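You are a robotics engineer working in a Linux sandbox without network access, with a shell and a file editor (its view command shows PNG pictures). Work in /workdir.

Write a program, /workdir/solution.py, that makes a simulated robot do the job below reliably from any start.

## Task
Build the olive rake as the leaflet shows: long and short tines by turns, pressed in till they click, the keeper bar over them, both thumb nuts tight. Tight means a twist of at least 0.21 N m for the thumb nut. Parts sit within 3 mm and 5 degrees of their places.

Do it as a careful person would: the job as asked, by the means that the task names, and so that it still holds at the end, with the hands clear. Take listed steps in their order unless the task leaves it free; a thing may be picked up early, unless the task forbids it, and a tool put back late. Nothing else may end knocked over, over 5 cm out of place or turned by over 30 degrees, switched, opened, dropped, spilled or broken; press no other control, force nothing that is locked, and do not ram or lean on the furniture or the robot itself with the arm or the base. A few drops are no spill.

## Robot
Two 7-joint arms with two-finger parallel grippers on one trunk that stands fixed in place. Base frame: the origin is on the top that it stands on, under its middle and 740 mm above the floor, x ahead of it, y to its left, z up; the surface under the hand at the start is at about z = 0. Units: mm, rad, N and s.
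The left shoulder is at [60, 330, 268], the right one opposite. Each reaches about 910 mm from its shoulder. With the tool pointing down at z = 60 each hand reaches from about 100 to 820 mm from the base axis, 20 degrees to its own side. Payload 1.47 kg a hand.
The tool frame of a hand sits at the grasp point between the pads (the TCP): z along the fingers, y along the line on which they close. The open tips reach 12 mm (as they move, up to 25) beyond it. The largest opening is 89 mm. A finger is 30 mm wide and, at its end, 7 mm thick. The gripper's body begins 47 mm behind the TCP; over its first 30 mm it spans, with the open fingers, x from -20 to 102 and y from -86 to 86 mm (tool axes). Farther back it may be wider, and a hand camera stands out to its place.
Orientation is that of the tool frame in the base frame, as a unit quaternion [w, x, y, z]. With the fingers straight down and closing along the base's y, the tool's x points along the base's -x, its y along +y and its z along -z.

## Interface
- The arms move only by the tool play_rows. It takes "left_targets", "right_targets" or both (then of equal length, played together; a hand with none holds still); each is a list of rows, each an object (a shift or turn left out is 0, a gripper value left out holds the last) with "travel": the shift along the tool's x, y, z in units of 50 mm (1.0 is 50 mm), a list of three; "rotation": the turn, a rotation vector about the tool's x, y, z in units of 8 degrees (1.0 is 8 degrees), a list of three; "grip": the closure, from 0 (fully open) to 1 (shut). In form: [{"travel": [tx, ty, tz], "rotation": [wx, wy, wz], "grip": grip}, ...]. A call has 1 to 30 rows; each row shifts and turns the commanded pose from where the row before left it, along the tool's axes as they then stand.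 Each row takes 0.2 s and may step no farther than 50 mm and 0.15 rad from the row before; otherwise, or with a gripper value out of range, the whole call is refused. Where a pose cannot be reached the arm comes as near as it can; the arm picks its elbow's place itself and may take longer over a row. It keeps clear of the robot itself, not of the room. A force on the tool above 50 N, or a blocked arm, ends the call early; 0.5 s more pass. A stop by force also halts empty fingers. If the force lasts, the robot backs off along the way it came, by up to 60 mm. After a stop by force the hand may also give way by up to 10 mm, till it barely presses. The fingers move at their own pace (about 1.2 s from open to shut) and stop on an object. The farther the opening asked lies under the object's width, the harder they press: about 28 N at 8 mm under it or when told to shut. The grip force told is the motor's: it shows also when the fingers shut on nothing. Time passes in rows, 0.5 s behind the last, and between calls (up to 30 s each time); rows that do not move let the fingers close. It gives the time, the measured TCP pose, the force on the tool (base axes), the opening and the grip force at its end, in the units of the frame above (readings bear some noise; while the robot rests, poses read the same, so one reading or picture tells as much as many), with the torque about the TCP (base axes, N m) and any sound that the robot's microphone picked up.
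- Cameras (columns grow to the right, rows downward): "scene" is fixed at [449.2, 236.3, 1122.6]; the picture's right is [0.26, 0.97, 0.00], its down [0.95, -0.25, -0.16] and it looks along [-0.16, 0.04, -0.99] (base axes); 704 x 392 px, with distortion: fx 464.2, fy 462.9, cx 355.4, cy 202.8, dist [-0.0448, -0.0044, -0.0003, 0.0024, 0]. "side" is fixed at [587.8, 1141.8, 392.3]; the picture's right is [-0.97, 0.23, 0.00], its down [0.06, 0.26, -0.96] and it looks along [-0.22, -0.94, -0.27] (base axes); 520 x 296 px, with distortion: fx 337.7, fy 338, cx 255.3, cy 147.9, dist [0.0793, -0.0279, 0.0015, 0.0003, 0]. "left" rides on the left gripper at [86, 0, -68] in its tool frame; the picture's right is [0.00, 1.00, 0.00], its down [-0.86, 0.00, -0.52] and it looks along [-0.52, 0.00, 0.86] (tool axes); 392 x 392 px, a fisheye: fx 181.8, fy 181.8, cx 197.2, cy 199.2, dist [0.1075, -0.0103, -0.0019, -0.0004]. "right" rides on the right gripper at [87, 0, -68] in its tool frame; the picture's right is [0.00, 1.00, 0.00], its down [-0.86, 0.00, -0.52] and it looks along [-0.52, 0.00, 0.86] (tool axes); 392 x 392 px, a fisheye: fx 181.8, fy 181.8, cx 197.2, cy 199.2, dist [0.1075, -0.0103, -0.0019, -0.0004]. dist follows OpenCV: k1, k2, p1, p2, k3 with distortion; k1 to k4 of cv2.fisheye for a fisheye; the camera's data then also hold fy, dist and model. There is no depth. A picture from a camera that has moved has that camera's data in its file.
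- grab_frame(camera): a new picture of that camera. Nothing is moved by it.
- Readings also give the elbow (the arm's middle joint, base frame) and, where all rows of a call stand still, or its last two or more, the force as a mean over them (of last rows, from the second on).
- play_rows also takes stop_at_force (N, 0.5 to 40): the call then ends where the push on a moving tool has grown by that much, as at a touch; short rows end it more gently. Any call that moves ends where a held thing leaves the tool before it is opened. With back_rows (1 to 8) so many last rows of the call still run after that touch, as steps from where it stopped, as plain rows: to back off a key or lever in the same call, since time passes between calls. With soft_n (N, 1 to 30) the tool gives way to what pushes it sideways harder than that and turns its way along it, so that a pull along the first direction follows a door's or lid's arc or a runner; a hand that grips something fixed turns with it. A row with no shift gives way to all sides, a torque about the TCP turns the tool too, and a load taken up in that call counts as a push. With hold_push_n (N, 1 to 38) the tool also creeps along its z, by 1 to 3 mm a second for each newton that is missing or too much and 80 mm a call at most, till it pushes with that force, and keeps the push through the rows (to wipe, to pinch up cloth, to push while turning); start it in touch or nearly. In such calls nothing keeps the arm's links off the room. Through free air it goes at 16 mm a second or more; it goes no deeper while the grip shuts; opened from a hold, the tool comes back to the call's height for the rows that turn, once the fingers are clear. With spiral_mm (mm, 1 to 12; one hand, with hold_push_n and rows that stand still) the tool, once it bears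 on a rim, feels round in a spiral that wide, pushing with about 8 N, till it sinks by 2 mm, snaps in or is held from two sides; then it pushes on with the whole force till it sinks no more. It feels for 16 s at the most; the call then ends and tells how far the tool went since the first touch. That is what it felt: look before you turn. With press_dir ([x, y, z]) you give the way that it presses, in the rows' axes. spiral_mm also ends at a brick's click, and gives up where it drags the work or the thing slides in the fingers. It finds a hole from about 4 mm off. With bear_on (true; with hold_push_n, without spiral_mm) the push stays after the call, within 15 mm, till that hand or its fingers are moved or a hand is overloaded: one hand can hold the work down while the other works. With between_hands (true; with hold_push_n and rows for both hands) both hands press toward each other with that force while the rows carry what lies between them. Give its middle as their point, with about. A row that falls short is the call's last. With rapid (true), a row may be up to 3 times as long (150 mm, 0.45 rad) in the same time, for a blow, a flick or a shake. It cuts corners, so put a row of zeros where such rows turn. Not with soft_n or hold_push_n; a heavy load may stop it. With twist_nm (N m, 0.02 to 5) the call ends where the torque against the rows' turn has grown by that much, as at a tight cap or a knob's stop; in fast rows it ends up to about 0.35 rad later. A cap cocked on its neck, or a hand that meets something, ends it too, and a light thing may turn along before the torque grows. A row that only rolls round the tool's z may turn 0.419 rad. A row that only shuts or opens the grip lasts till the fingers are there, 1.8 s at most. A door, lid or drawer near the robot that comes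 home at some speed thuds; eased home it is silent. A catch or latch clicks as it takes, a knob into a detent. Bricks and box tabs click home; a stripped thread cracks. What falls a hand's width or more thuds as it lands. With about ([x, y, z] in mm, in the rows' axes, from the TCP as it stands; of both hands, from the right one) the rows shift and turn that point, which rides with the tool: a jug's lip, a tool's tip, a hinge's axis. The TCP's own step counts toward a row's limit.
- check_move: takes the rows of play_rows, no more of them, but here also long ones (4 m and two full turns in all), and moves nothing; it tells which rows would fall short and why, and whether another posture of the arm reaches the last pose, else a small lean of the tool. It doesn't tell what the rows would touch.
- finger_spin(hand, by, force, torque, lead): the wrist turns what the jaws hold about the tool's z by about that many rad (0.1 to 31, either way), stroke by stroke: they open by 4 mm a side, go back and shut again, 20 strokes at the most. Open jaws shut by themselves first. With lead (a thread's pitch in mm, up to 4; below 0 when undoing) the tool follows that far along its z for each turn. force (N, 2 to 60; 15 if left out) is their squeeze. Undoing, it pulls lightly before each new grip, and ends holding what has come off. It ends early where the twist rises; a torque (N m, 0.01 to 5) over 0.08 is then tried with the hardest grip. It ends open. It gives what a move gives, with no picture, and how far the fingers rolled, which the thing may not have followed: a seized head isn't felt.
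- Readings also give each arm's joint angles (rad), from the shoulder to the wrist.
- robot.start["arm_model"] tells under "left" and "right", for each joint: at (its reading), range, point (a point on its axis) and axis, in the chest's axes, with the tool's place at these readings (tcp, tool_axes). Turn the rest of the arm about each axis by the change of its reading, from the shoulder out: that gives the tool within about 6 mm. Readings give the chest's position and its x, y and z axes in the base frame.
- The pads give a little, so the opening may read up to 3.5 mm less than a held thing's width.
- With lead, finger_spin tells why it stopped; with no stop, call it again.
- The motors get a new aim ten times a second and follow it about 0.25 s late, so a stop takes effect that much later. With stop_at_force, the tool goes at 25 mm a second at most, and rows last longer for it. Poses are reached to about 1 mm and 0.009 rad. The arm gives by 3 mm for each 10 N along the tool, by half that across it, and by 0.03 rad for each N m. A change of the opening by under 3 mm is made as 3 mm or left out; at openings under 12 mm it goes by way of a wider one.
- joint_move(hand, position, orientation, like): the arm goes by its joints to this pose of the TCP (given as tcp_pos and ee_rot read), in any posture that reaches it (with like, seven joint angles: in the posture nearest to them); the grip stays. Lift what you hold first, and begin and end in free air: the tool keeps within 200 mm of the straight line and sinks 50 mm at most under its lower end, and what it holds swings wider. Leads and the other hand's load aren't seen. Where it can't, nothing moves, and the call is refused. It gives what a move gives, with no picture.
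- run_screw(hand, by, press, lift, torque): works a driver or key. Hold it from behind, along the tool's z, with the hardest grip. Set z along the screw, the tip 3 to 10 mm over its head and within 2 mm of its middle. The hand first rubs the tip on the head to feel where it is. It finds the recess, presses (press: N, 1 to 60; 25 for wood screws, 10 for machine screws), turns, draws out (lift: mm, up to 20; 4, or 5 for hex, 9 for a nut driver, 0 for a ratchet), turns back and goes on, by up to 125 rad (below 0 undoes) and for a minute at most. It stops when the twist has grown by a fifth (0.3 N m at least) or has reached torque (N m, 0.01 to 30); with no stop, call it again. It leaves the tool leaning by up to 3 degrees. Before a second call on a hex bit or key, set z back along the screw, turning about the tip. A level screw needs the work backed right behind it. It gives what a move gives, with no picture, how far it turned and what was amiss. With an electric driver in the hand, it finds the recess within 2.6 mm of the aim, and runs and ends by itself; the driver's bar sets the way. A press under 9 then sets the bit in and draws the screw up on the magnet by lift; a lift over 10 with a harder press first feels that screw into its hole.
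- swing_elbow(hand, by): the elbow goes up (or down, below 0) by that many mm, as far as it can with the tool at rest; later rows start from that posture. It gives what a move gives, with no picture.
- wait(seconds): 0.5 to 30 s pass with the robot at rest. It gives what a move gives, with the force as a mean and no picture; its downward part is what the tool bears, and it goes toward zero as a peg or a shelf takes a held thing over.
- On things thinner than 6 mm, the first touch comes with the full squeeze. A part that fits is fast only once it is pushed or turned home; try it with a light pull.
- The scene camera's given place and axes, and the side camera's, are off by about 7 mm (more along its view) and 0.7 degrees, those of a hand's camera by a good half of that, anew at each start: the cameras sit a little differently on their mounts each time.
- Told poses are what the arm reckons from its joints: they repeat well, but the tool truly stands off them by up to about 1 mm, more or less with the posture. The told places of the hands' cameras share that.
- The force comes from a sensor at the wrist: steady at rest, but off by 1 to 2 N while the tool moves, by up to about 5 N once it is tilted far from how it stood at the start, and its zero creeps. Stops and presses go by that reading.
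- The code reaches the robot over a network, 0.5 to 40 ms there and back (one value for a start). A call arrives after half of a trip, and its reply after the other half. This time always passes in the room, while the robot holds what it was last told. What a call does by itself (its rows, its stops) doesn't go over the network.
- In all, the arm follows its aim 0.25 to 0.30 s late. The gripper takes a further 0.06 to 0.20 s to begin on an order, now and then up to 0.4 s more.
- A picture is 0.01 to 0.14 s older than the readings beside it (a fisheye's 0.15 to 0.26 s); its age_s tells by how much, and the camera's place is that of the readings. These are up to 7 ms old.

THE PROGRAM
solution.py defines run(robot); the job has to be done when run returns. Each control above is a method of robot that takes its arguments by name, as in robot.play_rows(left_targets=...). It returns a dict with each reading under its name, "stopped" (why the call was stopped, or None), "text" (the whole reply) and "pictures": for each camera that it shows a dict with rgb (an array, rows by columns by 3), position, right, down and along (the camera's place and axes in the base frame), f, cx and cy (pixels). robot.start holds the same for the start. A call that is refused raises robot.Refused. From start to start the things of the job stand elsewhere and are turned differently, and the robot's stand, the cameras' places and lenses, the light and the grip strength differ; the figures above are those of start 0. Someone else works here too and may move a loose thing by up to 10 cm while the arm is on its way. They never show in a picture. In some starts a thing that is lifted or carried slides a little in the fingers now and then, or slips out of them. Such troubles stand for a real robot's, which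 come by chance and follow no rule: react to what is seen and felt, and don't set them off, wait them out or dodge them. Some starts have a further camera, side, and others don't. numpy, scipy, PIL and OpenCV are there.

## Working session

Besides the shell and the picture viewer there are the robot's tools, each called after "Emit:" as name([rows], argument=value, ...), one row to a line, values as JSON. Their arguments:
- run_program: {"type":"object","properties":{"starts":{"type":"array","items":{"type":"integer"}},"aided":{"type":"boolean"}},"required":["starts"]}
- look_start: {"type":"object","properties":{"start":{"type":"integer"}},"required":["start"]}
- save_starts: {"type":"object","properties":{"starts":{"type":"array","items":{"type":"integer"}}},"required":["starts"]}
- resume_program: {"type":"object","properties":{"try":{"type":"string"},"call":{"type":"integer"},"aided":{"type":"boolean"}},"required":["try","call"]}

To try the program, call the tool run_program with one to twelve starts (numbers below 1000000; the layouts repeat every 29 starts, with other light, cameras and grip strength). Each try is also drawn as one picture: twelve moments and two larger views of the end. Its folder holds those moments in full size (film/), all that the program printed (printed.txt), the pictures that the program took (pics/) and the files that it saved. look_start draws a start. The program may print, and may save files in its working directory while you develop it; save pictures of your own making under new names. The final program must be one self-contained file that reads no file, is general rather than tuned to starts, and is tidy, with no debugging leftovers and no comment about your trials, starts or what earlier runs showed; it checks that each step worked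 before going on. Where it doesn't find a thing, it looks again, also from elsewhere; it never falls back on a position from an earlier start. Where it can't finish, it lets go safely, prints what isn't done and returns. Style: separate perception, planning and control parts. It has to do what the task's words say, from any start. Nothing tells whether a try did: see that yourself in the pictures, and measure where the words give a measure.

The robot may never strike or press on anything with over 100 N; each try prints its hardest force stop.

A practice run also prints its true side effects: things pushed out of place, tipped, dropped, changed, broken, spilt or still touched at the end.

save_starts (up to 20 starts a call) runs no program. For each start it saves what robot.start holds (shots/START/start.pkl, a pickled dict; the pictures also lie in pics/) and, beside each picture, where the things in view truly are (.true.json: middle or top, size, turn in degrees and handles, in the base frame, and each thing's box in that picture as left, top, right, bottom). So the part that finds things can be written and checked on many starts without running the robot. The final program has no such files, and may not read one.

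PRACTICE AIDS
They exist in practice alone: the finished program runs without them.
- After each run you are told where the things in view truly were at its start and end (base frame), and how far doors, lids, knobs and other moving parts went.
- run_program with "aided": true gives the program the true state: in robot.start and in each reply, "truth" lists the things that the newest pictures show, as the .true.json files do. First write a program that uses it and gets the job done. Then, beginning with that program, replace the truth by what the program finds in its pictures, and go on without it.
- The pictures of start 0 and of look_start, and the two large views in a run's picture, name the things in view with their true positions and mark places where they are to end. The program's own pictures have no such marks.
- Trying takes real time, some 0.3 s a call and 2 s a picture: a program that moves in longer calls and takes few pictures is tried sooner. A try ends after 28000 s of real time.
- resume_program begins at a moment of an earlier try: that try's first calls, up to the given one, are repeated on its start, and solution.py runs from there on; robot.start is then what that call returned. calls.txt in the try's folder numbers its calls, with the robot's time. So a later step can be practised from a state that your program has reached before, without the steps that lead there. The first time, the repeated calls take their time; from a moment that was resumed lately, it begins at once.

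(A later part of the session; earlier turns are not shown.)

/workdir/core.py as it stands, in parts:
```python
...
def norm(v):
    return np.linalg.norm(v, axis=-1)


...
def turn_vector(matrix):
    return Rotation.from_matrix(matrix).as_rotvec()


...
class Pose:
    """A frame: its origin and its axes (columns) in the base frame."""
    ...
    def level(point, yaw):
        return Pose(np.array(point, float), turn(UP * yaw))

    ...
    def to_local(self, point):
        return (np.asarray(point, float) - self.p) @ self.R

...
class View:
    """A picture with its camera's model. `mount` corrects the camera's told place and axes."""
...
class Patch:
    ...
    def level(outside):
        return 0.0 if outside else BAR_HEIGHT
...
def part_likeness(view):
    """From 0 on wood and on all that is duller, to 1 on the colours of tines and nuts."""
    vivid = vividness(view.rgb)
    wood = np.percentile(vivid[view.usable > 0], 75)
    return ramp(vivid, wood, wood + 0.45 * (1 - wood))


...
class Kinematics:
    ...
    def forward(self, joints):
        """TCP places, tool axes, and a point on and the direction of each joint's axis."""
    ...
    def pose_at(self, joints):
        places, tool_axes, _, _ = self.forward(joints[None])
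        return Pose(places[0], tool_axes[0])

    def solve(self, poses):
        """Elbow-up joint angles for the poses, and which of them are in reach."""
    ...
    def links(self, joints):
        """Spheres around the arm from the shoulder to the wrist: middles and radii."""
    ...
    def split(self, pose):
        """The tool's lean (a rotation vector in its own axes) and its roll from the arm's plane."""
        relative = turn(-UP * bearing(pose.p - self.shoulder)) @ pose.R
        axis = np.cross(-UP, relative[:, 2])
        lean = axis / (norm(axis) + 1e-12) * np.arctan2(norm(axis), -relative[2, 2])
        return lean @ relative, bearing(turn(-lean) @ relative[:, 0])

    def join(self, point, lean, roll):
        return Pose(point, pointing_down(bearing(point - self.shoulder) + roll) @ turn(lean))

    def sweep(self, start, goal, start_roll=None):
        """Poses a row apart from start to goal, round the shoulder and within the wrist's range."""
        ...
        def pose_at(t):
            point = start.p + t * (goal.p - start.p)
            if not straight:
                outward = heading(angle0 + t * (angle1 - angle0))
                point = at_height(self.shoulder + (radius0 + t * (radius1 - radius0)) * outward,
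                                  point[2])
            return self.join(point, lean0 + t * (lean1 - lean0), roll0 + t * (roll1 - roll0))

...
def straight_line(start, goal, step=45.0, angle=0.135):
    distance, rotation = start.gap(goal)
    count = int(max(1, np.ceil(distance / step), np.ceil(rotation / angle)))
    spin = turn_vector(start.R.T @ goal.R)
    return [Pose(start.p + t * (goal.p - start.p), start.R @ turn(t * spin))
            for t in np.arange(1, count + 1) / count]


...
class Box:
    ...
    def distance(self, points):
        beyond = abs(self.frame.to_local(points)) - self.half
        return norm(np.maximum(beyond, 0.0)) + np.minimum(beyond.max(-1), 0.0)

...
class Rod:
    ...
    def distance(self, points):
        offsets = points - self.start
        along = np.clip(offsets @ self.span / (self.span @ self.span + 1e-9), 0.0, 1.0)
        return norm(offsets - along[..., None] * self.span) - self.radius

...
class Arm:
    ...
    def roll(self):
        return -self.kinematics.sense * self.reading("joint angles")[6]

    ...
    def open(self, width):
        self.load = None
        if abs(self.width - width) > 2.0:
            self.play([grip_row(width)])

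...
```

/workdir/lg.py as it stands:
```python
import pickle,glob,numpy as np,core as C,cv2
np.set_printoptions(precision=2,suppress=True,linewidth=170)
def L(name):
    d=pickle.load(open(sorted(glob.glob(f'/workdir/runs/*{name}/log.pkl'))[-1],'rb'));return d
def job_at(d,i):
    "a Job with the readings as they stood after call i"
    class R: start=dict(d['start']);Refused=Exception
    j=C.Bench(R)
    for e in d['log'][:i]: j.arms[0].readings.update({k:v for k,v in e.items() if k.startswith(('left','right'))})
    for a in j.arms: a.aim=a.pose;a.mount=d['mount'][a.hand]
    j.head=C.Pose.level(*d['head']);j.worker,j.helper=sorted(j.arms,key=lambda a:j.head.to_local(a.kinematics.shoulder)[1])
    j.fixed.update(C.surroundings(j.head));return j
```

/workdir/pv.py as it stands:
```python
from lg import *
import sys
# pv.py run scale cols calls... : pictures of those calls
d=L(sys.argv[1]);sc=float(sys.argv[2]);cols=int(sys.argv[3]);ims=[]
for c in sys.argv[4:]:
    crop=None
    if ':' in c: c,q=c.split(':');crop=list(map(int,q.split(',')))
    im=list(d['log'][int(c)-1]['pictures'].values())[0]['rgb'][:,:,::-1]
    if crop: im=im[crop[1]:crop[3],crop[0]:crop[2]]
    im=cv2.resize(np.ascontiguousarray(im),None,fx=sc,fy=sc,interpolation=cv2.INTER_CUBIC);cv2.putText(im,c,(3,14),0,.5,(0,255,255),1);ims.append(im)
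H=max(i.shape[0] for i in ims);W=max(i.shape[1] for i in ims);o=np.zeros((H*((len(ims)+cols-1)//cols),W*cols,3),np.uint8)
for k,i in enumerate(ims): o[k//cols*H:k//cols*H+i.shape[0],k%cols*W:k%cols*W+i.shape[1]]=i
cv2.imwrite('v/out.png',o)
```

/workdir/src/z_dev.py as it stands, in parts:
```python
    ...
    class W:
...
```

```bash
cd /workdir && ls runs/023_start4 | head; sed -n 331,336p runs/023_start4/calls.txt | cut -c1-300; python - <<'E'
from lg import *
d=L('023_start4')
print(d['log'][330]['text'])
print(d['start']['arm_model']['right']['range'])
import collections
c=collections.Counter()
for n in ('023_start1','023_start3','023_start4','023_start6'):
    for e in L(n)['log']:
        if e['call']=='check_move': c[e['text'][:260]]+=1
for k,v in c.most_common(8): print(v,k)
E
```

```text
calls.txt
film
film.png
log.pkl
pics
printed.txt
solution.py
331 461.0 s play_rows
332 461.8 s play_rows
333 463.9 s play_rows
334 465.3 s play_rows
335 466.3 s play_rows
336 467.6 s play_rows
every row is in reach
[[-3.05433, 3.05433], [-2.02458, 2.05949], [-3.05433, 3.05433], [-0.05236, 3.15905], [-3.05433, 3.05433], [-1.65806, 3.10669], [-3.05433, 3.05433]]
524 every row is in reach
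2 right hand would fall short: row 1 (row 1: joint 1 at its end (1 is at the shoulder); short by 21.0 mm and 0.0 rad; another posture of the arm reaches the last pose)
```

View /workdir/runs/023_start4/film.png

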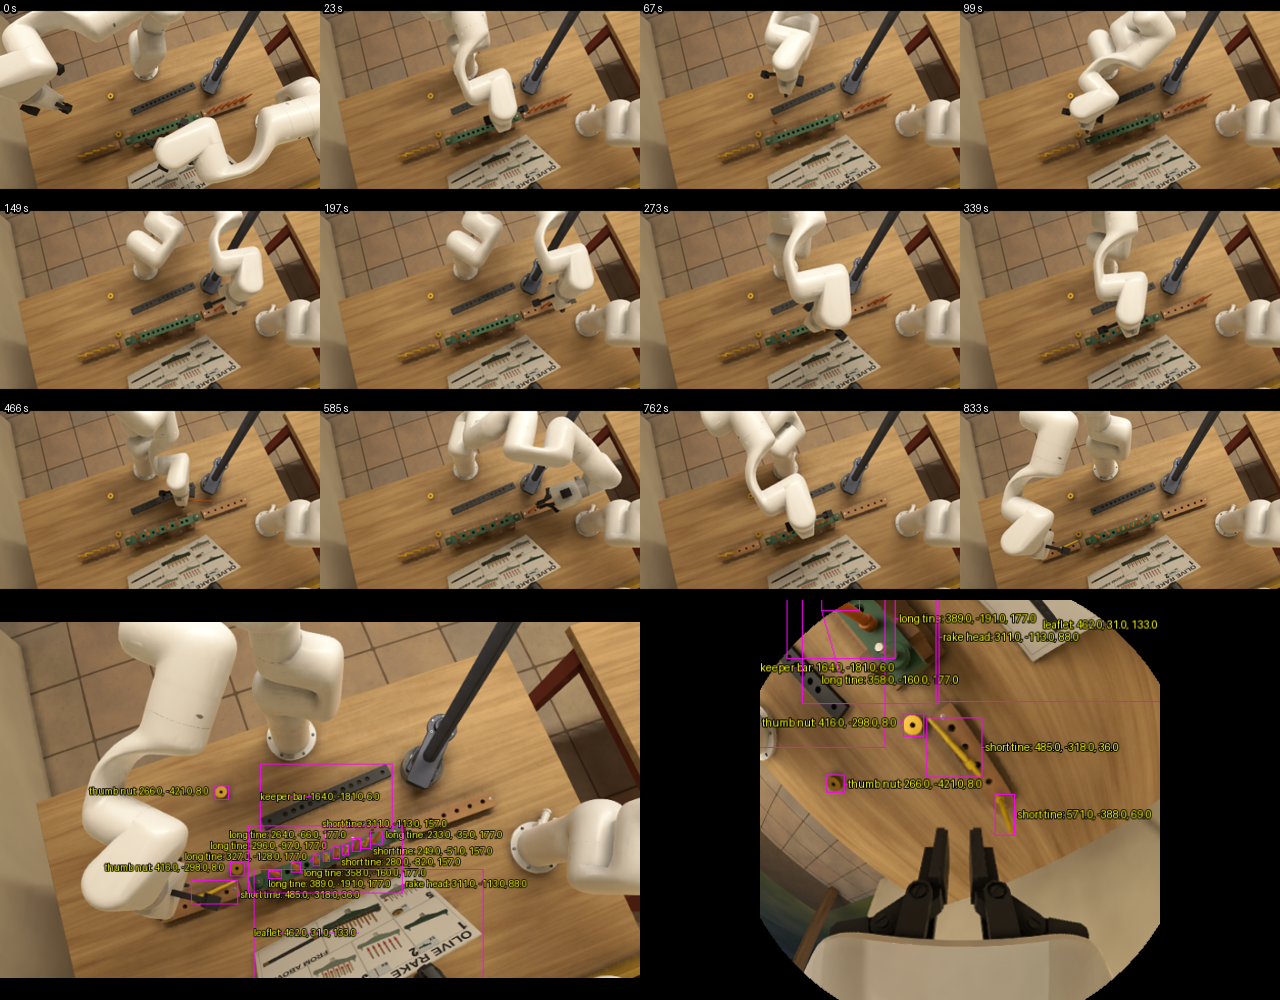

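```bash
cd /workdir && cat > t19.py <<'E'
from lg import *
import sys
rows=[]
for n in sys.argv[1:]:
    d=L(n);j=job_at(d,1);arm=j.worker;h=arm.hand;K=arm.kinematics
    es=[(i,e) for i,e in enumerate(d['log']) if h+'_tcp_pos' in e and e['call']=='play_rows']
    q=np.array([e[h+'_joint angles'] for _,e in es])
    p,R,pts,ax=K.forward(q)
    poses=[C.Pose(a,b) for a,b in zip(p,R)]
    qm,ok=K.solve(poses)
    la,_=K.links(q);lm,_=K.links(qm)
    dev=np.linalg.norm(la-lm,axis=2).max(1)
    wr=np.linalg.norm((pts[:,5]-K.shoulder)[:,:2],axis=1)
    print(n,np.percentile(dev,[50,80,90,95,99,100]).round())
    last=-9
    for k in np.flatnonzero(dev>110):
        if k-last>6: print('  ',es[k][0]+1,[s for s in es[k][1]['stack'] if s not in('play','follow','go','take_route','travel','reach','<genexpr>')][0],'dev %.0f wr %.0f'%(dev[k],wr[k]),q[k],qm[k],'z',R[k][2,2].round(2))
        last=k
E
python t19.py 023_start1 023_start3 023_start4 023_start6 022_start46 | cut -c1-200
```

```text
023_start1 [ 52. 145. 242. 294. 331. 357.]
   6 calibrate dev 126 wr 176 [ 0.13 -0.89  0.35  2.42  0.27  1.57 -0.43] [ 0.7  -0.81  0.    2.43 -0.    1.52 -0.09] z -1.0
   53 take dev 243 wr 284 [-0.24 -0.9   0.88  2.25  0.65  1.57  1.18] [ 1.04 -0.47  0.    2.31  0.    1.3   1.82] z -1.0
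   151 look_at dev 170 wr 143 [-1.02 -1.12  0.46  2.81  0.76  1.45  1.48] [-0.4  -1.01  0.    2.86  0.35  1.16  1.89] z -0.94
   239 look_at dev 246 wr 150 [-0.1  -1.27  0.57  2.74  0.54  1.61  1.82] [ 0.77 -1.03  0.    2.78  0.    1.39  2.48] z -1.0
   267 put_down dev 116 wr 251 [ 0.92 -0.46 -1.03  2.73 -0.6   0.74 -1.96] [-0.04 -0.26  0.    2.76 -0.    0.63 -2.4 ] z -1.0
   291 approach dev 126 wr 166 [ 1.1  -0.68 -0.74  3.03 -1.14  0.9   2.1 ] [ 0.44 -0.55  0.    3.09 -0.69  0.58  1.8 ] z -0.93
   371 set_aside dev 170 wr 158 [ 0.7  -1.05 -0.42  2.58 -0.26  1.25 -0.33] [ 0.03 -0.92  0.    2.58  0.24  1.24 -0.81] z -0.94
   399 approach dev 117 wr 368 [ 1.69 -0.43 -1.92  2.33 -0.23  1.   -2.4 ] [-0.25  0.15  0.    2.33  0.23  1.   -2.76] z -0.93
   458 park dev 126 wr 250 [ 0.01 -0.62 -0.52  2.   -0.29  1.68  0.33] [-0.79 -0.5   0.    2.01  0.01  1.63 -0.  ] z -1.0
   523 stand_up dev 163 wr 462 [ 1.83 -0.63 -1.68  1.67  0.09  1.85  1.09] [-0.21  0.19  0.    1.64  0.47  2.    0.64] z -0.67
   555 take dev 228 wr 330 [-0.04 -0.81  1.18  2.31  0.77  1.31  1.53] [ 1.38 -0.24  0.    2.37  0.    1.01  2.16] z -1.0
   591 take dev 284 wr 356 [-0.14 -1.    1.24  2.22  0.92  1.46  1.5 ] [ 1.45 -0.17  0.    2.3   0.    1.02  2.23] z -1.0
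   625 take dev 297 wr 376 [-0.17 -1.05  1.27  2.15  0.98  1.51  1.54] [ 1.51 -0.11  0.    2.24 -0.    1.01  2.29] z -1.0
   659 take dev 253 wr 395 [-0.14 -0.89  1.38  2.08  0.88  1.4   1.69] [ 1.57 -0.03  0.    2.15 -0.    1.02  2.35] z -1.0
   749 look_at dev 202 wr 113 [ 1.04 -1.35  0.47  2.89  0.45  1.58  2.08] [ 1.7  -1.21  0.    2.92 -0.    1.43  2.62] z -1.0
   765 park dev 196 wr 254 [ 0.36 -0.76 -0.66  1.98 -0.45  1.78  0.53] [-0.77 -0.5   0.    2.01 -0.    1.63  0.  ] z -1.0
   790 look_at dev 142 wr 132 [ 0.95 -1.08  0.3   2.61  0.61  1.67  1.37] [ 1.49 -1.02  0.    2.65  0.35  1.46  1.72] z -0.94
   858 look_at dev 157 wr 572 [ 0.14  0.95 -1.08  1.29  0.56  1.12  0.85] [-0.51  0.66  0.    1.3  -0.37  1.07  1.32] z -0.94
023_start3 [ 39.  83. 156. 256. 366. 393.]
   19 calibrate dev 127 wr 175 [ 0.2  -0.92  0.44  2.72  0.35  1.3  -0.41] [ 0.73 -0.83  0.    2.74 -0.    1.23 -0.05] z -1.0
   54 take dev 147 wr 264 [-0.14 -0.68  0.67  2.31  0.4   1.41  1.12] [ 0.74 -0.5   0.    2.33 -0.    1.31  1.52] z -1.0
   84 take dev 226 wr 275 [-0.58 -0.87  0.83  2.28  0.6   1.54  0.81] [ 0.61 -0.49  0.    2.33  0.    1.31  1.41] z -1.0
   158 stand_up dev 111 wr 249 [ 0.41 -0.58 -0.6   2.58  1.25  0.41  1.33] [-0.33 -0.46  0.    2.56  1.49  0.75  1.24] z -0.42
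   202 look_at dev 171 wr 124 [ 0.54 -1.23 -0.44  2.87 -0.41  1.48 -2.1 ] [-0.04 -1.11  0.    2.89  0.    1.36 -2.56] z -1.0
   219 approach dev 300 wr 216 [ 0.11 -0.99  1.76  2.87  0.4   0.81  1.83] [ 1.48 -0.01  0.    2.81 -0.89  1.1   2.8 ] z -0.62
   315 look_at dev 125 wr 80 [-0.92 -1.37  0.25  2.92  0.58  1.63  1.44] [-0.51 -1.33  0.    2.95  0.34  1.45  1.75] z -0.94
   333 approach dev 131 wr 181 [-0.47 -0.66  0.86  2.98  0.76  0.75  2.11] [ 0.21 -0.5   0.    3.03  0.02  0.58  2.62] z -1.0
   565 take dev 265 wr 292 [-0.19 -0.98  1.06  2.44  0.82  1.42  1.21] [ 1.14 -0.4   0.    2.51 -0.    1.04  1.92] z -1.0
   594 take dev 384 wr 318 [-0.39 -1.4   1.08  2.35  1.09  1.78  1.08] [ 1.23 -0.35  0.    2.47  0.    1.03  2.01] z -1.0
   631 look_at dev 219 wr 110 [ 0.17 -1.25  0.34  2.52  0.33  1.83  1.06] [ 0.98 -1.12  0.    2.55  0.    1.71  1.66] z -1.0
   648 look_at dev 189 wr 149 [ 0.3  -1.09  0.41  2.57  0.7   1.72  1.31] [ 1.05 -0.97  0.    2.63  0.34  1.4   1.75] z -0.94
   726 look_at dev 207 wr 92 [ 0.17 -1.48  0.42  2.93  0.42  1.68  1.49] [ 0.82 -1.35  0.    2.96 -0.    1.53  2.05] z -1.0
   752 look_at dev 348 wr 212 [ 2.06 -1.32 -0.66  2.39 -0.31  1.98 -1.65] [ 0.67 -0.82  0.    2.42  0.14  1.86 -2.69] z -0.94
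   775 look_at dev 184 wr 97 [ 0.35 -1.24  0.28  2.55  0.27  1.81  1.89] [ 1.02 -1.15  0.    2.56 -0.    1.72  2.4 ] z -1.0
   799 look_at dev 286 wr 157 [ 0.99 -1.25  0.5   2.46  0.48  1.85  1.64] [ 2.1  -0.98  0.    2.51 -0.01  1.61  2.43] z -1.0
   887 look_at dev 118 wr 253 [-0.07 -0.64  0.53  2.26  0.3   1.46  2.1 ] [ 0.66 -0.53  0.    2.27 -0.    1.4   2.42] z -1.0
   907 look_at dev 122 wr 125 [ 0.21 -1.13  0.31  2.79  0.28  1.46  2.16] [ 0.65 -1.07  0.    2.8  -0.01  1.41  2.5 ] z -1.0
   934 set_aside dev 173 wr 167 [ 0.55 -1.03 -0.47  2.6  -0.51  1.11  0.04] [-0.15 -0.9   0.    2.63  0.11  0.99 -0.48] z -0.91
023_start4 [ 82. 180. 252. 354. 371. 383.]
   14 calibrate dev 129 wr 188 [ 0.55 -0.87  0.47  2.69  0.37  1.27 -0.03] [ 1.12 -0.77  0.    2.71 -0.01  1.2   0.33] z -1.0
   70 approach dev 248 wr 234 [-0.75 -1.02  0.88  2.62  0.71  1.37  0.85] [ 0.32 -0.61  0.    2.68 -0.03  1.08  1.53] z -1.0
   144 take dev 296 wr 375 [-0.17 -1.04  1.27  2.15  0.97  1.51  1.54] [ 1.5  -0.11  0.    2.24  0.    1.02  2.28] z -1.0
   166 look_at dev 276 wr 187 [-0.68 -1.22  0.7   2.65  0.65  1.61  1.76] [ 0.36 -0.87  0.    2.71 -0.    1.3   2.49] z -1.0
   198 take dev 136 wr 314 [ 0.24 -0.52  1.02  2.37  0.49  1.12  1.75] [ 1.36 -0.26  0.    2.39  0.    1.01  2.15] z -1.0
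   297 carry dev 117 wr 286 [ 0.53 -0.52  0.83  2.47  0.42  1.08  1.78] [ 1.43 -0.34  0.    2.49 -0.    1.    2.14] z -1.0
   334 stand_up dev 383 wr 402 [ 2.92 -1.47 -1.42  2.19 -0.13  0.92 -1.34] [ 1.01  0.14  0.    2.08  1.24  1.67 -2.28] z -0.19
   407 take dev 174 wr 355 [ 1.55 -0.6  -1.28  2.23 -0.62  1.2  -1.77] [ 0.09 -0.13  0.    2.26  0.    1.02 -2.26] z -1.0
   441 take dev 168 wr 377 [ 1.6  -0.58 -1.38  2.15 -0.62  1.2  -1.84] [ 0.04 -0.06  0.    2.18 -0.01  1.03 -2.31] z -1.0
   477 take dev 116 wr 395 [ 1.66 -0.4  -1.54  2.08 -0.45  1.11 -2.03] [-0.02  0.01  0.    2.1  -0.    1.03 -2.37] z -1.0
023_start6 [ 61. 116. 203. 270. 282. 355.]
   77 approach dev 123 wr 161 [ 0.08 -0.67 -0.86  3.06 -0.41  0.55 -1.06] [-0.49 -0.52  0.    3.05  0.5   0.57 -1.66] z -0.96
   84 shift dev 124 wr 161 [ 0.07 -0.69 -0.83  3.05 -0.4   0.58 -1.05] [-0.49 -0.55  0.    3.05  0.48  0.6  -1.63] z -0.96
   161 take dev 111 wr 268 [ 0.34 -0.55  0.7   2.51  0.39  1.11  1.57] [ 1.11 -0.42  0.    2.52  0.    1.04  1.9 ] z -1.0
   243 take dev 219 wr 264 [ 0.05 -0.87  0.78  2.29  0.42  1.37  0.68] [ 1.19 -0.53  0.    2.3  -0.23  1.3   1.29] z -0.97
   268 take dev 226 wr 294 [-0.05 -0.84  1.05  2.43  0.74  1.31  1.37] [ 1.21 -0.37  0.    2.49  0.    1.02  1.99] z -1.0
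   289 look_at dev 121 wr 269 [-0.83 -0.59  0.69  2.44  0.4   1.21  2.11] [-0.03 -0.45  0.    2.46  0.01  1.13  2.46] z -1.0
   313 stand_up dev 119 wr 573 [ 0.69  0.89  0.78  1.35 -0.35  2.35  0.29] [ 1.21  0.73  0.    1.38 -0.12  2.25 -0.11] z -0.34
   345 take dev 272 wr 317 [-0.14 -0.98  1.13  2.36  0.86  1.43  1.36] [ 1.29 -0.31  0.    2.43 -0.    1.02  2.08] z -1.0
   456 look_at dev 115 wr 233 [-0.2  -0.67 -0.58  2.62 -0.38  1.13  0.74] [-0.85 -0.56  0.    2.63  0.01  1.06  0.4 ] z -1.0
   560 look_at dev 126 wr 143 [ 1.23 -1.05 -0.35  2.75 -0.3   1.42 -2.15] [ 0.76 -0.98  0.    2.76  0.01  1.37 -2.49] z -1.0
   614 park dev 134 wr 251 [ 0.08 -0.62 -0.55  1.99 -0.32  1.7   0.36] [-0.78 -0.49  0.    2.01 -0.01  1.63  0.01] z -1.0
   652 look_at dev 241 wr 207 [ 0.19 -1.07  0.78  2.68  0.67  1.42  1.78] [ 1.16 -0.74  0.    2.74 -0.    1.14  2.43] z -1.0
   698 stand_up dev 174 wr 414 [-0.36 -0.62  1.62  2.05  0.02  1.54  2.15] [ 1.47  0.1   0.    2.02 -0.41  1.65  2.61] z -0.74
   779 take dev 114 wr 284 [-0.39 -0.55  0.65  2.26  0.33  1.35  0.9 ] [ 0.42 -0.42  0.    2.27 -0.    1.29  1.21] z -1.0
   794 move dev 117 wr 279 [-0.37 -0.57  0.63  2.26  0.33  1.36  0.9 ] [ 0.43 -0.44  0.    2.28 -0.01  1.29  1.22] z -1.0
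   843 look_at dev 151 wr 257 [-1.2  -0.7   0.7   2.44  0.64  1.51  0.75] [-0.31 -0.51  0.    2.48  0.27  1.28  1.12] z -0.96
   864 look_at dev 180 wr 388 [-1.23 -0.62  1.37  2.05  0.72  1.64  0.26] [ 0.41 -0.05  0.    2.1   0.24  1.36  0.68] z -0.94
022_start46 [ 20.  75. 182. 236. 301. 354.]
   2 park dev 117 wr 221 [-0.88 -0.67  0.41  2.05  0.25  1.71  2.63] [-0.2  -0.58  0.    2.06  0.    1.67  2.94] z -1.0
   193 take dev 186 wr 279 [ 0.05 -0.74  0.95  2.48  0.62  1.23  1.39] [ 1.15 -0.41  0.    2.52  0.    1.03  1.93] z -1.0
   215 take dev 209 wr 299 [-0.01 -0.78  1.05  2.41  0.69  1.28  1.43] [ 1.23 -0.34  0.    2.46  0.    1.03  2.01] z -1.0
   240 take dev 247 wr 318 [-0.08 -0.89  1.14  2.35  0.81  1.36  1.43] [ 1.31 -0.29  0.    2.42  0.01  1.02  2.09] z -1.0
   340 look_at dev 354 wr 209 [ 0.07 -1.38  1.04  2.8   1.35  1.64  1.31] [ 1.34 -0.63  0.    2.92  0.43  0.67  1.96] z -0.94
```

```bash
cd /workdir && cat > t20.py <<'E'
from lg import *
import sys
from core import *
cases=[]
for n in sys.argv[1:]:
    d=L(n);j=job_at(d,1);arm=j.worker;h=arm.hand;K=arm.kinematics
    es=[(i,e) for i,e in enumerate(d['log']) if h+'_tcp_pos' in e and e['call']!='grab_frame']
    for (i0,a),(i,b) in zip(es,es[1:]):
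        if b['call']!='play_rows' or h+'_targets' not in b['kw'] or b['stopped']: continue
        q0,q1=np.array(a[h+'_joint angles']),np.array(b[h+'_joint angles'])
        P0,P1=K.pose_at(q0),K.pose_at(q1);N=b['kw'][h+'_targets']
        if abs(q1-q0).max()<0.15: continue
        if 'take_route' in b['stack']:
            path=K.sweep(P0,P1,-K.sense*q0[6])
            if len(path)!=N: continue
        elif b['stack'][2] in('shift','go'): path=straight_line(P0,P1)
        else: continue
        cases.append((K,q0,q1,path,N,n,i))
pickle.dump(cases,open('v/cases.pkl','wb'))
print(len(cases))
def follow(K,q,path,W=np.ones(7),pull=0,rest=None,sub=2):
    q=q.copy()
    for pose in path:
        for _ in range(sub):
            tcp,T,pts,ax=K.forward(q[None])
            e=np.r_[(pose.p-tcp[0])/1000,turn_vector(pose.R@T[0].T)]
            J=np.concatenate([np.cross(ax[0],tcp[0]-pts[0])/1000,ax[0]],1).T
            Ji=(W[:,None]*J.T)@np.linalg.inv(J@(W[:,None]*J.T)+1e-6*np.eye(6))
            dq=Ji@e
            if pull: dq+=(np.eye(7)-Ji@J)@(pull*(rest-q))
            q+=dq
    return q
err=[];still=[]
for K,q0,q1,path,N,n,i in cases:
    q=follow(K,q0,path)
    l=K.links(np.array([q,q1]))[0]
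    err.append(np.linalg.norm(l[0]-l[1],axis=1).max())
print(np.percentile(err,[25,50,75,90,95,100]))
for k in np.argsort(err)[::-1][:60:4]:
    K,q0,q1,path,N,n,i=cases[k];print(n,i,N,'%.0f'%err[k],q0,q1,follow(K,q0,path))
E
python t20.py 023_start1 023_start3 023_start4 023_start6 | cut -c1-220
```

```text
459
[  0.54   1.38   2.84   5.11  14.56 215.47]
023_start1 290 12 215 [ 0.32 -0.67 -0.27  2.59 -0.18  1.21 -0.55] [ 1.1  -0.68 -0.74  3.03 -1.14  0.9   2.1 ] [ 0.01 -0.65  0.67  3.12  0.04  0.48  1.34]
023_start1 184 4 113 [-0.83 -0.39  0.8   2.93  2.61  0.89  0.52] [-0.15 -0.52 -0.01  3.04  2.49  0.67  0.39] [-0.71 -0.66  0.69  3.09  2.49  0.89  0.73]
023_start1 625 15 50 [-0.17 -1.05  1.27  2.15  0.98  1.51  1.54] [-0.16 -0.93  1.48  2.26  1.    1.24  1.57] [-0.19 -1.09  1.44  2.25  1.12  1.37  1.5 ]
023_start3 265 4 30 [-0.02  0.85 -0.18  1.03  0.2   1.97  0.08] [-0.13  1.13  0.01  0.41  0.11  2.28  0.18] [-0.08  1.06 -0.16  0.56  0.22  2.22  0.12]
023_start1 398 13 27 [ 0.38 -0.67 -0.33  2.58 -0.22  1.21 -0.52] [ 1.69 -0.43 -1.92  2.33 -0.23  1.   -2.4 ] [ 1.78 -0.35 -2.02  2.33 -0.12  0.99 -2.48]
023_start3 830 6 20 [ 0.54  0.25  1.25  1.66 -0.24  1.41  2.6 ] [ 0.4  -0.46  0.83  2.41  0.38  1.08  1.77] [ 0.3  -0.51  0.91  2.41  0.45  1.1   1.71]
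023_start3 230 7 14 [ 0.21 -0.63  1.44  2.89 -0.2   0.85  2.21] [ 0.6  -0.85  0.1   2.45  0.08  1.54  1.24] [ 0.67 -0.85  0.07  2.45  0.05  1.53  1.27]
023_start4 113 9 9 [-0.75 -0.73  0.85  2.22  0.53  1.47  0.68] [-0.22 -1.19  1.2   2.22  1.04  1.62  1.4 ] [-0.23 -1.21  1.19  2.21  1.05  1.64  1.39]
023_start4 165 27 7 [ 0.15 -0.51  0.4   2.21  0.19  1.41 -0.87] [-0.68 -1.22  0.7   2.65  0.65  1.61  1.76] [-0.66 -1.21  0.69  2.66  0.64  1.59  1.77]
023_start4 221 9 6 [ 0.09 -0.28  1.39  2.15  0.32  1.06  2.1 ] [-0.1  -0.25  1.61  2.23  0.32  0.93  2.1 ] [-0.1  -0.23  1.61  2.23  0.29  0.92  2.12]
023_start1 837 7 6 [ 0.41  0.12 -0.51  1.9   0.07  1.14 -0.05] [ 0.24 -0.51 -0.67  2.13 -0.31  1.42 -0.38] [ 0.21 -0.49 -0.65  2.14 -0.29  1.42 -0.39]
023_start6 68 18 5 [-0.14 -0.09  0.14  2.22  0.01  1.01  1.49] [ 0.38 -0.94 -0.06  2.83 -0.04  1.25 -0.24] [ 0.36 -0.94 -0.04  2.83 -0.03  1.25 -0.26]
023_start1 849 10 5 [-0.05  0.85 -0.58  0.58  0.44  1.78 -0.47] [-0.5   0.97 -0.65  0.95  0.69  1.04 -0.46] [-0.48  0.98 -0.68  0.95  0.73  1.06 -0.48]
023_start4 317 3 5 [ 0.84 -0.07  0.68  2.09 -0.04  1.45 -0.25] [ 0.92 -0.68  0.41  2.57  0.28  1.23 -0.64] [ 0.9  -0.69  0.43  2.57  0.29  1.23 -0.65]
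023_start3 528 4 4 [-0.13  0.15 -0.24  2.61  0.33  0.2  -0.45] [-0.1  -0.03 -0.31  2.64  0.09  0.33 -0.28] [-0.03 -0.03 -0.38  2.64  0.09  0.33 -0.27]
```

```bash
cd /workdir && cat > t21.py <<'E'
from lg import *
import sys
from core import *
for n in sys.argv[1:]:
    d=L(n);j=job_at(d,1);arm=j.worker;h=arm.hand;K=arm.kinematics
    es=[(i,e) for i,e in enumerate(d['log']) if h+'_tcp_pos' in e and e['call']=='play_rows']
    q=np.array([e[h+'_joint angles'] for _,e in es])
    p,R,pts,ax=K.forward(q)
    qm,ok=K.solve([Pose(a,b) for a,b in zip(p,R)])
    def gaps(q):
        l,r=K.links(q);return j.fixed['mast'].distance(l)-r
    g,gm=gaps(q),gaps(qm);last=-9
    print(n)
    for k in np.flatnonzero(np.minimum(g.min(1),gm.min(1))<25):
        if k-last>3: print('  ',es[k][0]+1,[s for s in es[k][1]['stack'] if s not in('play','follow','go','take_route','travel','reach','<genexpr>')][0],'real %.0f @%d model %.0f @%d'%(g[k].min(),g[k].argmin(),gm[k].min(),gm[k].argmin()),q[k][:3])
        last=k
d=L('023_start4');j=job_at(d,1);K=j.worker.kinematics
exec(open('t20.py').read().split('print(len(cases))')[1].split('err=[]')[0])
qs=[np.array(d['log'][i]['right_joint angles']) for i in (329,331,332,333)]
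for a,b in zip(qs,qs[1:]):
    q=follow(K,a,K.sweep(K.pose_at(a),K.pose_at(b),-K.sense*a[6]));l,r=K.links(np.array([q,b]));print(q,b,(j.fixed['mast'].distance(l)-r).min(1))
E
python t21.py 023_start1 023_start3 023_start4 023_start6 | cut -c1-220
```

```text
023_start1
   592 shift real 8 @9 model 58 @10 [-0.17 -1.01  1.42]
   625 take real 2 @9 model 61 @10 [-0.17 -1.05  1.27]
   659 take real -5 @9 model 49 @10 [-0.14 -0.89  1.38]
023_start3
   94 look_at real 8 @5 model 110 @5 [-0.89 -1.33  0.27]
   315 look_at real 2 @5 model 103 @5 [-0.92 -1.37  0.25]
023_start4
   83 shift real 24 @9 model 95 @11 [-0.27 -1.29  1.18]
   114 take real 14 @9 model 80 @11 [-0.22 -1.19  1.2 ]
   144 take real 6 @9 model 65 @11 [-0.17 -1.04  1.27]
   376 stand_up real -4 @8 model 23 @8 [ 2.19  0.45 -0.52]
023_start6
   406 shift real 22 @9 model 70 @11 [-0.14 -0.98  1.33]
   699 stand_up real 12 @8 model 66 @8 [-1.01 -0.67  2.47]
   872 look_at real 22 @4 model 205 @1 [-1.35 -1.17  1.31]
[ 0.83 -0.51  0.55  2.2   0.04  1.36  1.42] [ 0.88 -0.5   0.52  2.2   0.02  1.36  1.44] [64.97 66.65]
[ 1.8  -0.75 -0.38  2.83 -0.1   0.13 -0.21] [ 1.8  -0.75 -0.37  2.83 -0.08  0.13 -0.23] [116.64 116.62]
[ 2.92 -1.46 -1.43  2.19 -0.11  0.91 -1.36] [ 2.92 -1.47 -1.42  2.19 -0.13  0.92 -1.34] [217.43 217.44]
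```

```bash
cd /workdir && cat > t22.py <<'E'
from lg import *
import sys
def ctx(n,a,b):
    d=L(n);H=C.Pose.level(*d['head']);print(n)
    for i in range(a-1,b):
        e=d['log'][i]
        if e['call'] in('grab_frame','check_move'): continue
        h=[x for x in('left','right') if any(k.startswith(x) for k in e['kw']) or e['kw'].get('hand')==x][0]
        R=C.Rotation.from_quat(np.roll(e[h+'_ee_rot'],-1)).as_matrix()
        print(i+1,h,'/'.join([s for s in e['stack'] if s not in('play','follow','go','take_route','travel','reach','<genexpr>','call')][:2]),list(e['kw'].values())[0],H.to_local(e[h+'_tcp_pos']).round(),(R[:,2]@H.R).round(2),np.array(e[h+'_joint angles']), [l for l in e.get('text','').splitlines() if 'short' in l])
if __name__=='__main__':
    a=sys.argv[1:]
    for k in range(0,len(a),3): ctx(a[k],int(a[k+1]),int(a[k+2]))
E
python t22.py 023_start1 296 308 023_start3 530 539 023_start6 484 492 023_start6 636 644 023_start6 698 707 | cut -c1-200
```

```text
023_start1
296 left shut/pick 1 [-117. -115.   29.] [-0.37  0.   -0.93] [ 1.13 -0.37 -0.92  2.99 -1.36  0.62  2.24] []
297 left shift/pick 2 [-117. -115.   37.] [-0.37  0.   -0.93] [ 1.11 -0.43 -0.89  3.   -1.33  0.67  2.2 ] []
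298 left shift/pick 4 [-100. -115.   78.] [-0.37  0.   -0.93] [ 1.09 -0.71 -0.71  3.03 -1.11  0.93  2.07] []
300 left stand_up/attempt 30 [-198.  -60.  320.] [ 0.52  0.31 -0.79] [ 1.27 -0.93 -1.11  2.14 -0.15  1.46  1.69] []
301 left stand_up/attempt 16 [-252.  -29.  190.] [ 0.66  0.67 -0.34] [ 1.38 -1.27 -1.66  2.24 -0.07  1.08  1.46] []
302 left shift/centre 1 [-253.  -29.  178.] [ 0.66  0.67 -0.34] [ 1.39 -1.28 -1.68  2.24 -0.08  1.07  1.44] []
303 left shift/feel_down 9 [-253.  -29.  151.] [ 0.66  0.67 -0.34] [ 1.41 -1.29 -1.75  2.24 -0.1   1.04  1.4 ] []
304 left open/stand_up 1 [-253.  -29.  151.] [ 0.66  0.67 -0.34] [ 1.41 -1.29 -1.75  2.24 -0.1   1.04  1.4 ] []
305 left move/stand_up 3 [-283.  -60.  167.] [ 0.66  0.67 -0.34] [ 1.37 -1.27 -1.73  2.14 -0.08  1.17  1.38] []
306 left assume/use left [-135.  112.  392.] [ 0. -0. -1.] [ 0.5   0.   -0.06  1.57  0.    1.57  0.  ] []
308 left take/attempt 15 [-236.   -9.  203.] [ 0. -0. -1.] [ 0.44 -0.16 -0.32  2.28 -0.06  1.02 -2.21] []
023_start3
531 left stand_up/attempt 30 [-259.  -74.  320.] [ 0.73 -0.03 -0.68] [-0.28  0.69 -0.18  0.9   0.44  2.34  0.45] []
532 left stand_up/attempt 16 [-259.  -15.  188.] [ 0.95  0.26 -0.17] [-0.42  1.1  -0.09  0.89  0.9   2.34  0.74] []
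533 left shift/centre 1 [-258.  -15.  176.] [ 0.95  0.26 -0.17] [-0.41  1.11 -0.09  0.9   0.89  2.32  0.72] []
534 left shift/centre 1 [-259.  -16.  176.] [ 0.95  0.26 -0.17] [-0.41  1.12 -0.09  0.89  0.89  2.33  0.72] []
535 left shift/feel_down 9 [-259.  -16.  148.] [ 0.95  0.26 -0.17] [-0.41  1.17 -0.09  0.88  0.87  2.3   0.69] []
536 left open/stand_up 1 [-259.  -16.  148.] [ 0.95  0.26 -0.17] [-0.41  1.17 -0.09  0.88  0.87  2.3   0.69] []
537 left move/stand_up 4 [-285.  -23.  154.] [ 0.95  0.26 -0.17] [-0.5   1.47  0.03  0.34  0.93  2.45  0.95] []
538 left move/stand_up 1 [-286.  -24.  154.] [ 0.95  0.26 -0.17] [-0.5   1.46  0.04  0.35  0.93  2.44  0.94] []
023_start6
484 right stand_up/attempt 30 [-257.    5.  254.] [ 0.5  -0.29 -0.82] [ 0.76  0.07  0.61  1.91 -0.3   1.74  2.73] []
485 right stand_up/attempt 10 [-257.    4.  189.] [ 0.81 -0.47 -0.34] [ 1.04  0.67  0.53  1.58 -0.55  2.21  2.99] []
486 right stand_up/attempt 1 [-256.    2.  190.] [ 0.81 -0.47 -0.34] [ 1.04  0.66  0.53  1.59 -0.55  2.21  2.98] []
487 right shift/centre 1 [-257.    3.  178.] [ 0.81 -0.47 -0.34] [ 1.04  0.69  0.52  1.59 -0.55  2.19  3.  ] []
488 right shift/feel_down 9 [-257.    4.  151.] [ 0.81 -0.48 -0.34] [ 1.12  0.71  0.41  1.6  -0.53  2.12  2.98] []
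489 right open/stand_up 1 [-257.    4.  151.] [ 0.81 -0.48 -0.34] [ 1.12  0.71  0.41  1.6  -0.53  2.12  2.98] []
490 right move/stand_up 4 [-281.   18.  161.] [ 0.81 -0.48 -0.34] [ 1.18  0.77  0.4   1.45 -0.53  2.2   2.96] []
491 right move/stand_up 1 [-282.   17.  161.] [ 0.81 -0.48 -0.34] [ 1.18  0.78  0.4   1.45 -0.53  2.2   2.96] []
023_start6
636 right approach/take_fallen 20 [ 52. -81. 150.] [-0.65  0.34 -0.68] [ 0.7  -0.17 -0.98  2.5   0.57  1.26 -2.44] []
637 right approach/take_fallen 1 [ 52. -80. 153.] [-0.64  0.34 -0.68] [ 0.7  -0.18 -0.97  2.5   0.56  1.26 -2.42] []
638 right move/pick 2 [ 35. -70. 134.] [-0.64  0.34 -0.69] [ 0.72 -0.15 -0.95  2.55  0.62  1.2  -2.44] []
639 right shift/centre 1 [ 35. -71. 134.] [-0.64  0.34 -0.69] [ 0.72 -0.16 -0.95  2.56  0.62  1.2  -2.44] []
640 right shift/pick 7 [ 21. -65. 121.] [-0.64  0.34 -0.69] [ 0.74 -0.14 -0.93  2.59  0.67  1.15 -2.46] []
641 right shut/pick 1 [ 21. -65. 121.] [-0.64  0.34 -0.69] [ 0.74 -0.14 -0.93  2.59  0.67  1.15 -2.46] []
642 right open/pick 1 [ 21. -65. 121.] [-0.64  0.34 -0.69] [ 0.74 -0.14 -0.93  2.59  0.67  1.15 -2.46] []
643 right move/pick 2 [ 52. -80. 153.] [-0.64  0.34 -0.69] [ 0.73 -0.2  -1.    2.51  0.55  1.25 -2.4 ] []
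023_start6
698 right stand_up/attempt 30 [-260.   -5.  214.] [ 0.66 -0.18 -0.73] [-0.36 -0.62  1.62  2.05  0.02  1.54  2.15] []
699 right stand_up/attempt 8 [-259.   -5.  146.] [ 0.91 -0.24 -0.33] [-1.01 -0.67  2.47  1.84 -0.32  1.76  2.51] []
700 right stand_up/attempt 1 [-259.   -4.  150.] [ 0.91 -0.25 -0.34] [-1.01 -0.67  2.46  1.84 -0.31  1.77  2.5 ] []
701 right shift/centre 1 [-258.   -4.  137.] [ 0.91 -0.25 -0.34] [-1.04 -0.68  2.51  1.84 -0.31  1.75  2.52] []
702 right shift/centre 1 [-260.   -3.  138.] [ 0.91 -0.25 -0.34] [-1.04 -0.68  2.5   1.84 -0.31  1.75  2.52] []
703 right shift/feel_down 9 [-259.   -3.  112.] [ 0.91 -0.25 -0.34] [-1.08 -0.72  2.55  1.83 -0.3   1.71  2.55] []
704 right open/stand_up 1 [-259.   -3.  112.] [ 0.91 -0.25 -0.34] [-1.08 -0.72  2.55  1.83 -0.3   1.71  2.55] []
705 right move/stand_up 3 [-274.    1.  117.] [ 0.91 -0.25 -0.34] [-1.11 -0.74  2.58  1.77 -0.3   1.76  2.55] []
706 right move/stand_up 1 [-274.    1.  117.] [ 0.91 -0.25 -0.34] [-1.11 -0.74  2.58  1.77 -0.3   1.76  2.55] []
707 right assume/use right [ 35. 112. 392.] [-0.  0. -1.] [ 0.31  0.    0.13  1.57  0.    1.57 -0.01] []
```

```bash
cd /workdir && cat > t23.py <<'E'
from lg import *
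import sys
def frames(n,a,b):
    d=L(n);H=C.Pose.level(*d['head']);print(n)
    for i in range(a-1,b):
        e=d['log'][i]
        for x in d['notes']:
            if x[0]==i and x[1].startswith('fit_fallen'): print('   >',x[1],None if x[2] is None else (H.to_local(x[2][0]).round(),(x[2][1][:,2]@H.R).round(2)),H.to_local(x[4]).round())
        if e['call']=='grab_frame':
            p=list(e['pictures'].values())[0];print(i+1,[s for s in e['stack'] if s not in('look','look_at','<genexpr>','call')][0],H.to_local(p['position']).round(),end='; ')
    print()
if __name__=='__main__':
    a=sys.argv[1:]
    for k in range(0,len(a),3): frames(a[k],int(a[k+1]),int(a[k+2]))
E
python t23.py 023_start1 743 864 023_start3 601 677 023_start3 715 829 | cut -c1-900; python - <<'E'
from lg import *
for n,ps in (('023_start1',[[159,98,6]]),('023_start3',[[311,192,6],[125,350,5]]),('023_start6',[[393,-332,6]])):
    print(C.Pose.level(*L(n)['head']).to_local(ps))
E
```

```text
023_start1
747 table_views [ 57. -79. 388.]; 751 look_around [  73. -237.  271.]; 755 look_around [256. -34. 269.]; 759 look_around [ 57. -56. 301.]; 763 look_around [ 57. -56. 301.];    > fit_fallen_tine None [119. -96.   0.]
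767 look_from_afar [ -11.  -58. 1118.]; 771 table_views [  71. -184.  389.]; 776 table_views [ -95. -127.  387.]; 780 table_views [158.  44. 387.]; 784 table_views [185. -16. 330.]; 788 table_views [-89. 144. 387.]; 792 table_views [ 136. -166.  330.]; 796 table_views [-247. -108.  388.]; 800 table_views [452.  71. 387.]; 804 table_views [-305.  162.  387.]; 808 look_around [-255. -142.  270.]; 812 look_around [-124.   93.  258.]; 816 look_around [-404.   69.  269.]; 820 look_around [-270.   80.  300.];    > fit_fallen_tine None [-268.    6.    0.]
824 look_around [-383. -143.  270.]; 828 look_around [-242.   92.  270.]; 832 look_around [-420.   54.  301.]; 836 look_around [-420.   55.  301.];    > fit_fallen_tine None [-364.    6.    0.]
840 table_views [-397. -207.  388.]; 844 table_views [-449.  -59.  388.]; 848 table_views [-582.   76.  387.]; 852 look_around [-796. -329.  276.]; 856 look_around [-681. -126.  277.]; 860 look_around [-680. -256.  277.]; 864 look_around [-771. -186.  308.]; 
023_start3
605 table_views [-26. -77. 387.]; 609 look_around [  48. -225.  270.]; 613 look_around [182. -14. 270.]; 617 look_around [-18. -36. 300.]; 621 look_around [-18. -36. 300.];    > fit_fallen_tine None [ 45. -75.   0.]
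624 look_from_afar [ 252.  -67. 1072.]; 629 table_views [-100.  -97.  388.]; 634 table_views [  71. -160.  388.]; 638 table_views [-96. 124. 388.]; 642 table_views [152.  93. 389.]; 646 table_views [-268. -154.  388.]; 650 table_views [ 154. -122.  330.]; 654 table_views [ 241. -236.  388.]; 659 table_views [-337.  126.  387.]; 663 table_views [-417. -236.  388.]; 668 table_views [426.  34. 388.]; 673 table_views [-471.  -94.  388.]; 677 table_views [-484.  -18.  398.]; 
023_start3
720 table_views [ 32.  93. 385.]; 724 look_from_afar [ 252.  -67. 1072.]; 728 look_around [  50. -221.  268.]; 732 look_around [190. -15. 267.]; 736 look_around [-10. -30. 298.]; 740 look_around [-10. -30. 298.];    > fit_fallen_tine None [ 52. -72.   0.]
744 table_views [-75. -34. 386.]; 749 look_around [  66. -436.  277.]; 756 look_around [ 174. -222.  276.]; 761 look_around [ -68. -224.  270.]; 765 look_around [ -68. -224.  270.];    > fit_fallen_tine None [  62. -300.    0.]
769 table_views [-89.  56. 388.]; 773 table_views [-255. -222.  387.]; 777 table_views [  88. -226.  387.]; 781 table_views [-334.   26.  388.]; 785 table_views [168.  25. 388.]; 789 table_views [-458. -191.  386.]; 793 table_views [ 155. -124.  330.]; 797 table_views [-428. -269.  388.]; 801 table_views [ 240. -238.  388.]; 806 table_views [-485.  -18.  398.]; 811 look_around [-693. -327.  275.]; 816 look_around [-675. -158.  277.]; 820 look_around [-693. -328.  277.]; 824 look_around [-693. -328.  277.];    > fit_fallen_tine None [-790. -230.    0.]
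829 table_views [421.   2. 386.]; 
[[118.79 -96.68   6.  ]]
[[  44.34  -55.8     6.  ]
 [  64.24 -299.03    5.  ]]
[[112.75 -97.26   6.  ]]
```

```bash
cd /workdir && python pv.py 023_start1 1.0 4 751 755 759 763 && cp v/out.png v/a.png && python pv.py 023_start3 1.0 4 609 613 617 621 749 756 761 765 && python - <<'E'
import cv2,numpy as np
cv2.imwrite('v/out.png',np.vstack([cv2.imread('v/a.png'),cv2.imread('v/out.png')]))
E
```

```text
(no output)
```

View /workdir/v/out.png

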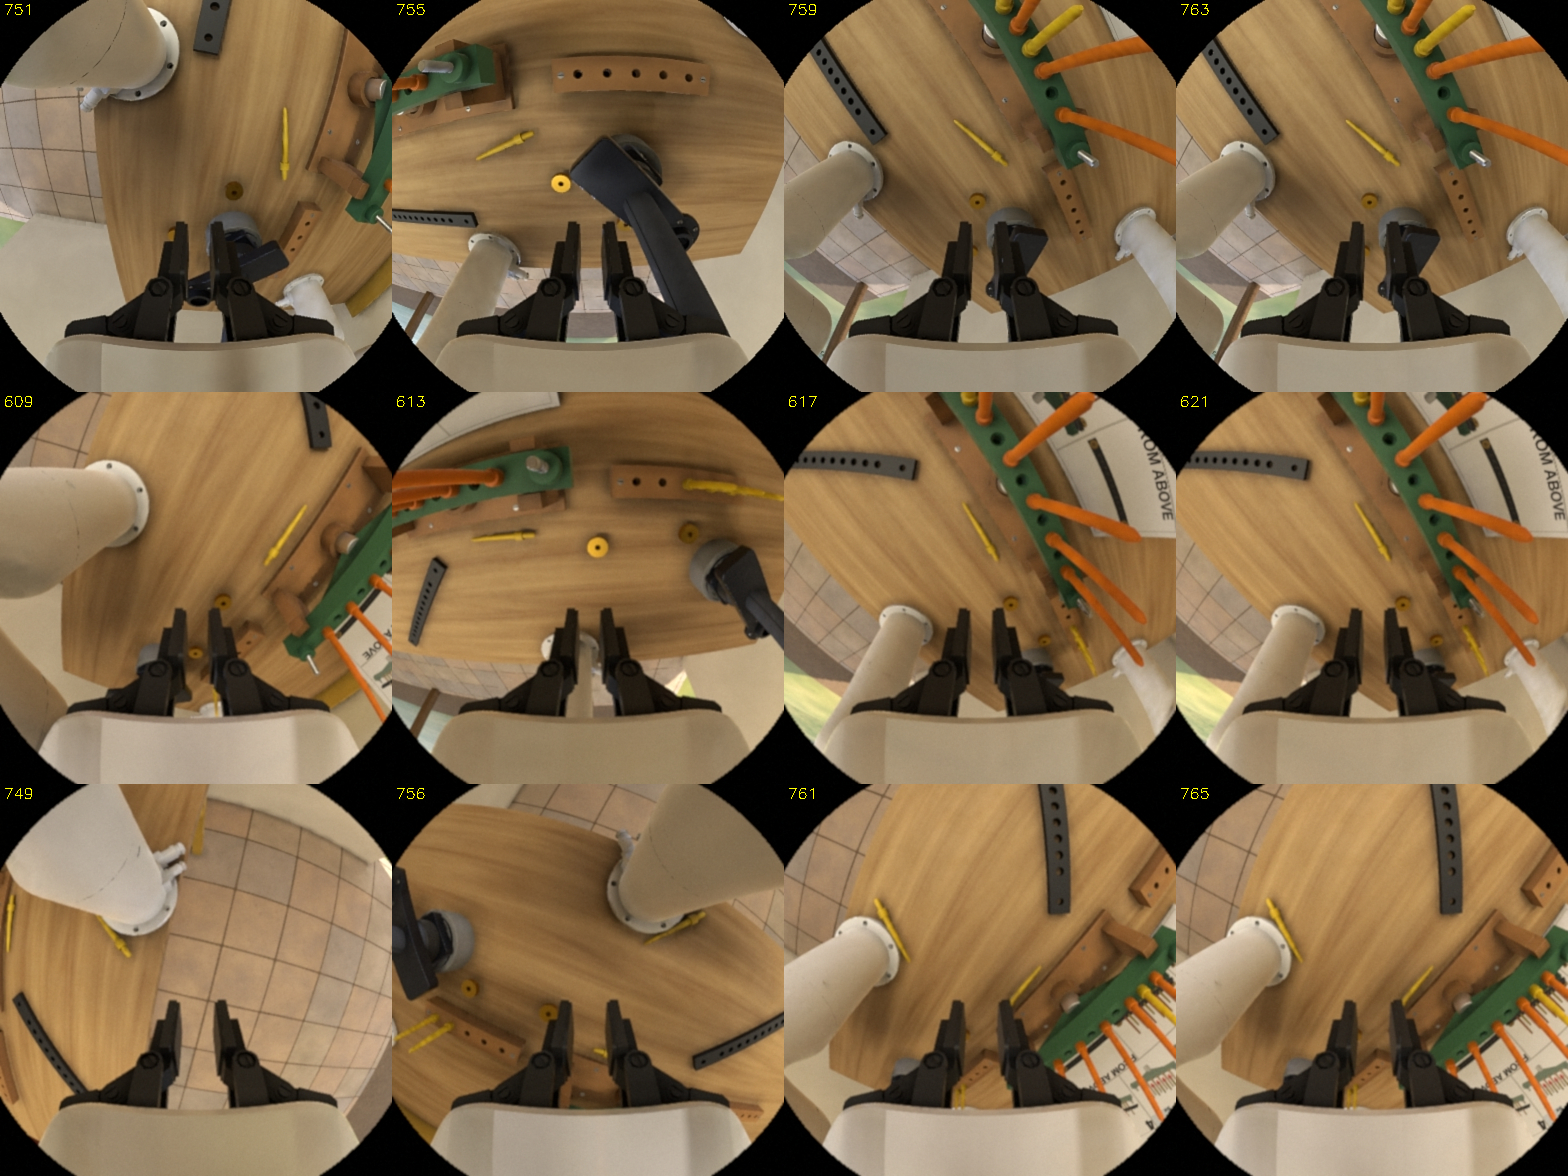

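```bash
cd /workdir && cat > t24.py <<'E'
from lg import *
from core import *
import sys
ims=[]
for n,c in (('023_start1',763),('023_start3',621),('023_start3',765)):
    d=L(n);j=job_at(d,c)
    note=[x for x in d['notes'] if x[0]==c and x[1]=='fit_fallen_tine'][0]
    pics=[list(e['pictures'].values())[0] for e in d['log'][:c] if e['call']=='grab_frame'][-len(note[3]):]
    row=[]
    for p,m in zip(pics,note[3]):
        v=View(p,j.worker.mount);v.usable=m
        im=(part_likeness(v)*255).astype(np.uint8);row.append(np.dstack([(m==0)*120,im,im]).astype(np.uint8))
    ims.append(np.hstack(row))
cv2.imwrite('v/out.png',cv2.resize(np.vstack(ims),None,fx=.75,fy=.75,interpolation=cv2.INTER_AREA))
E
python t24.py
```

```text
(no output)
```

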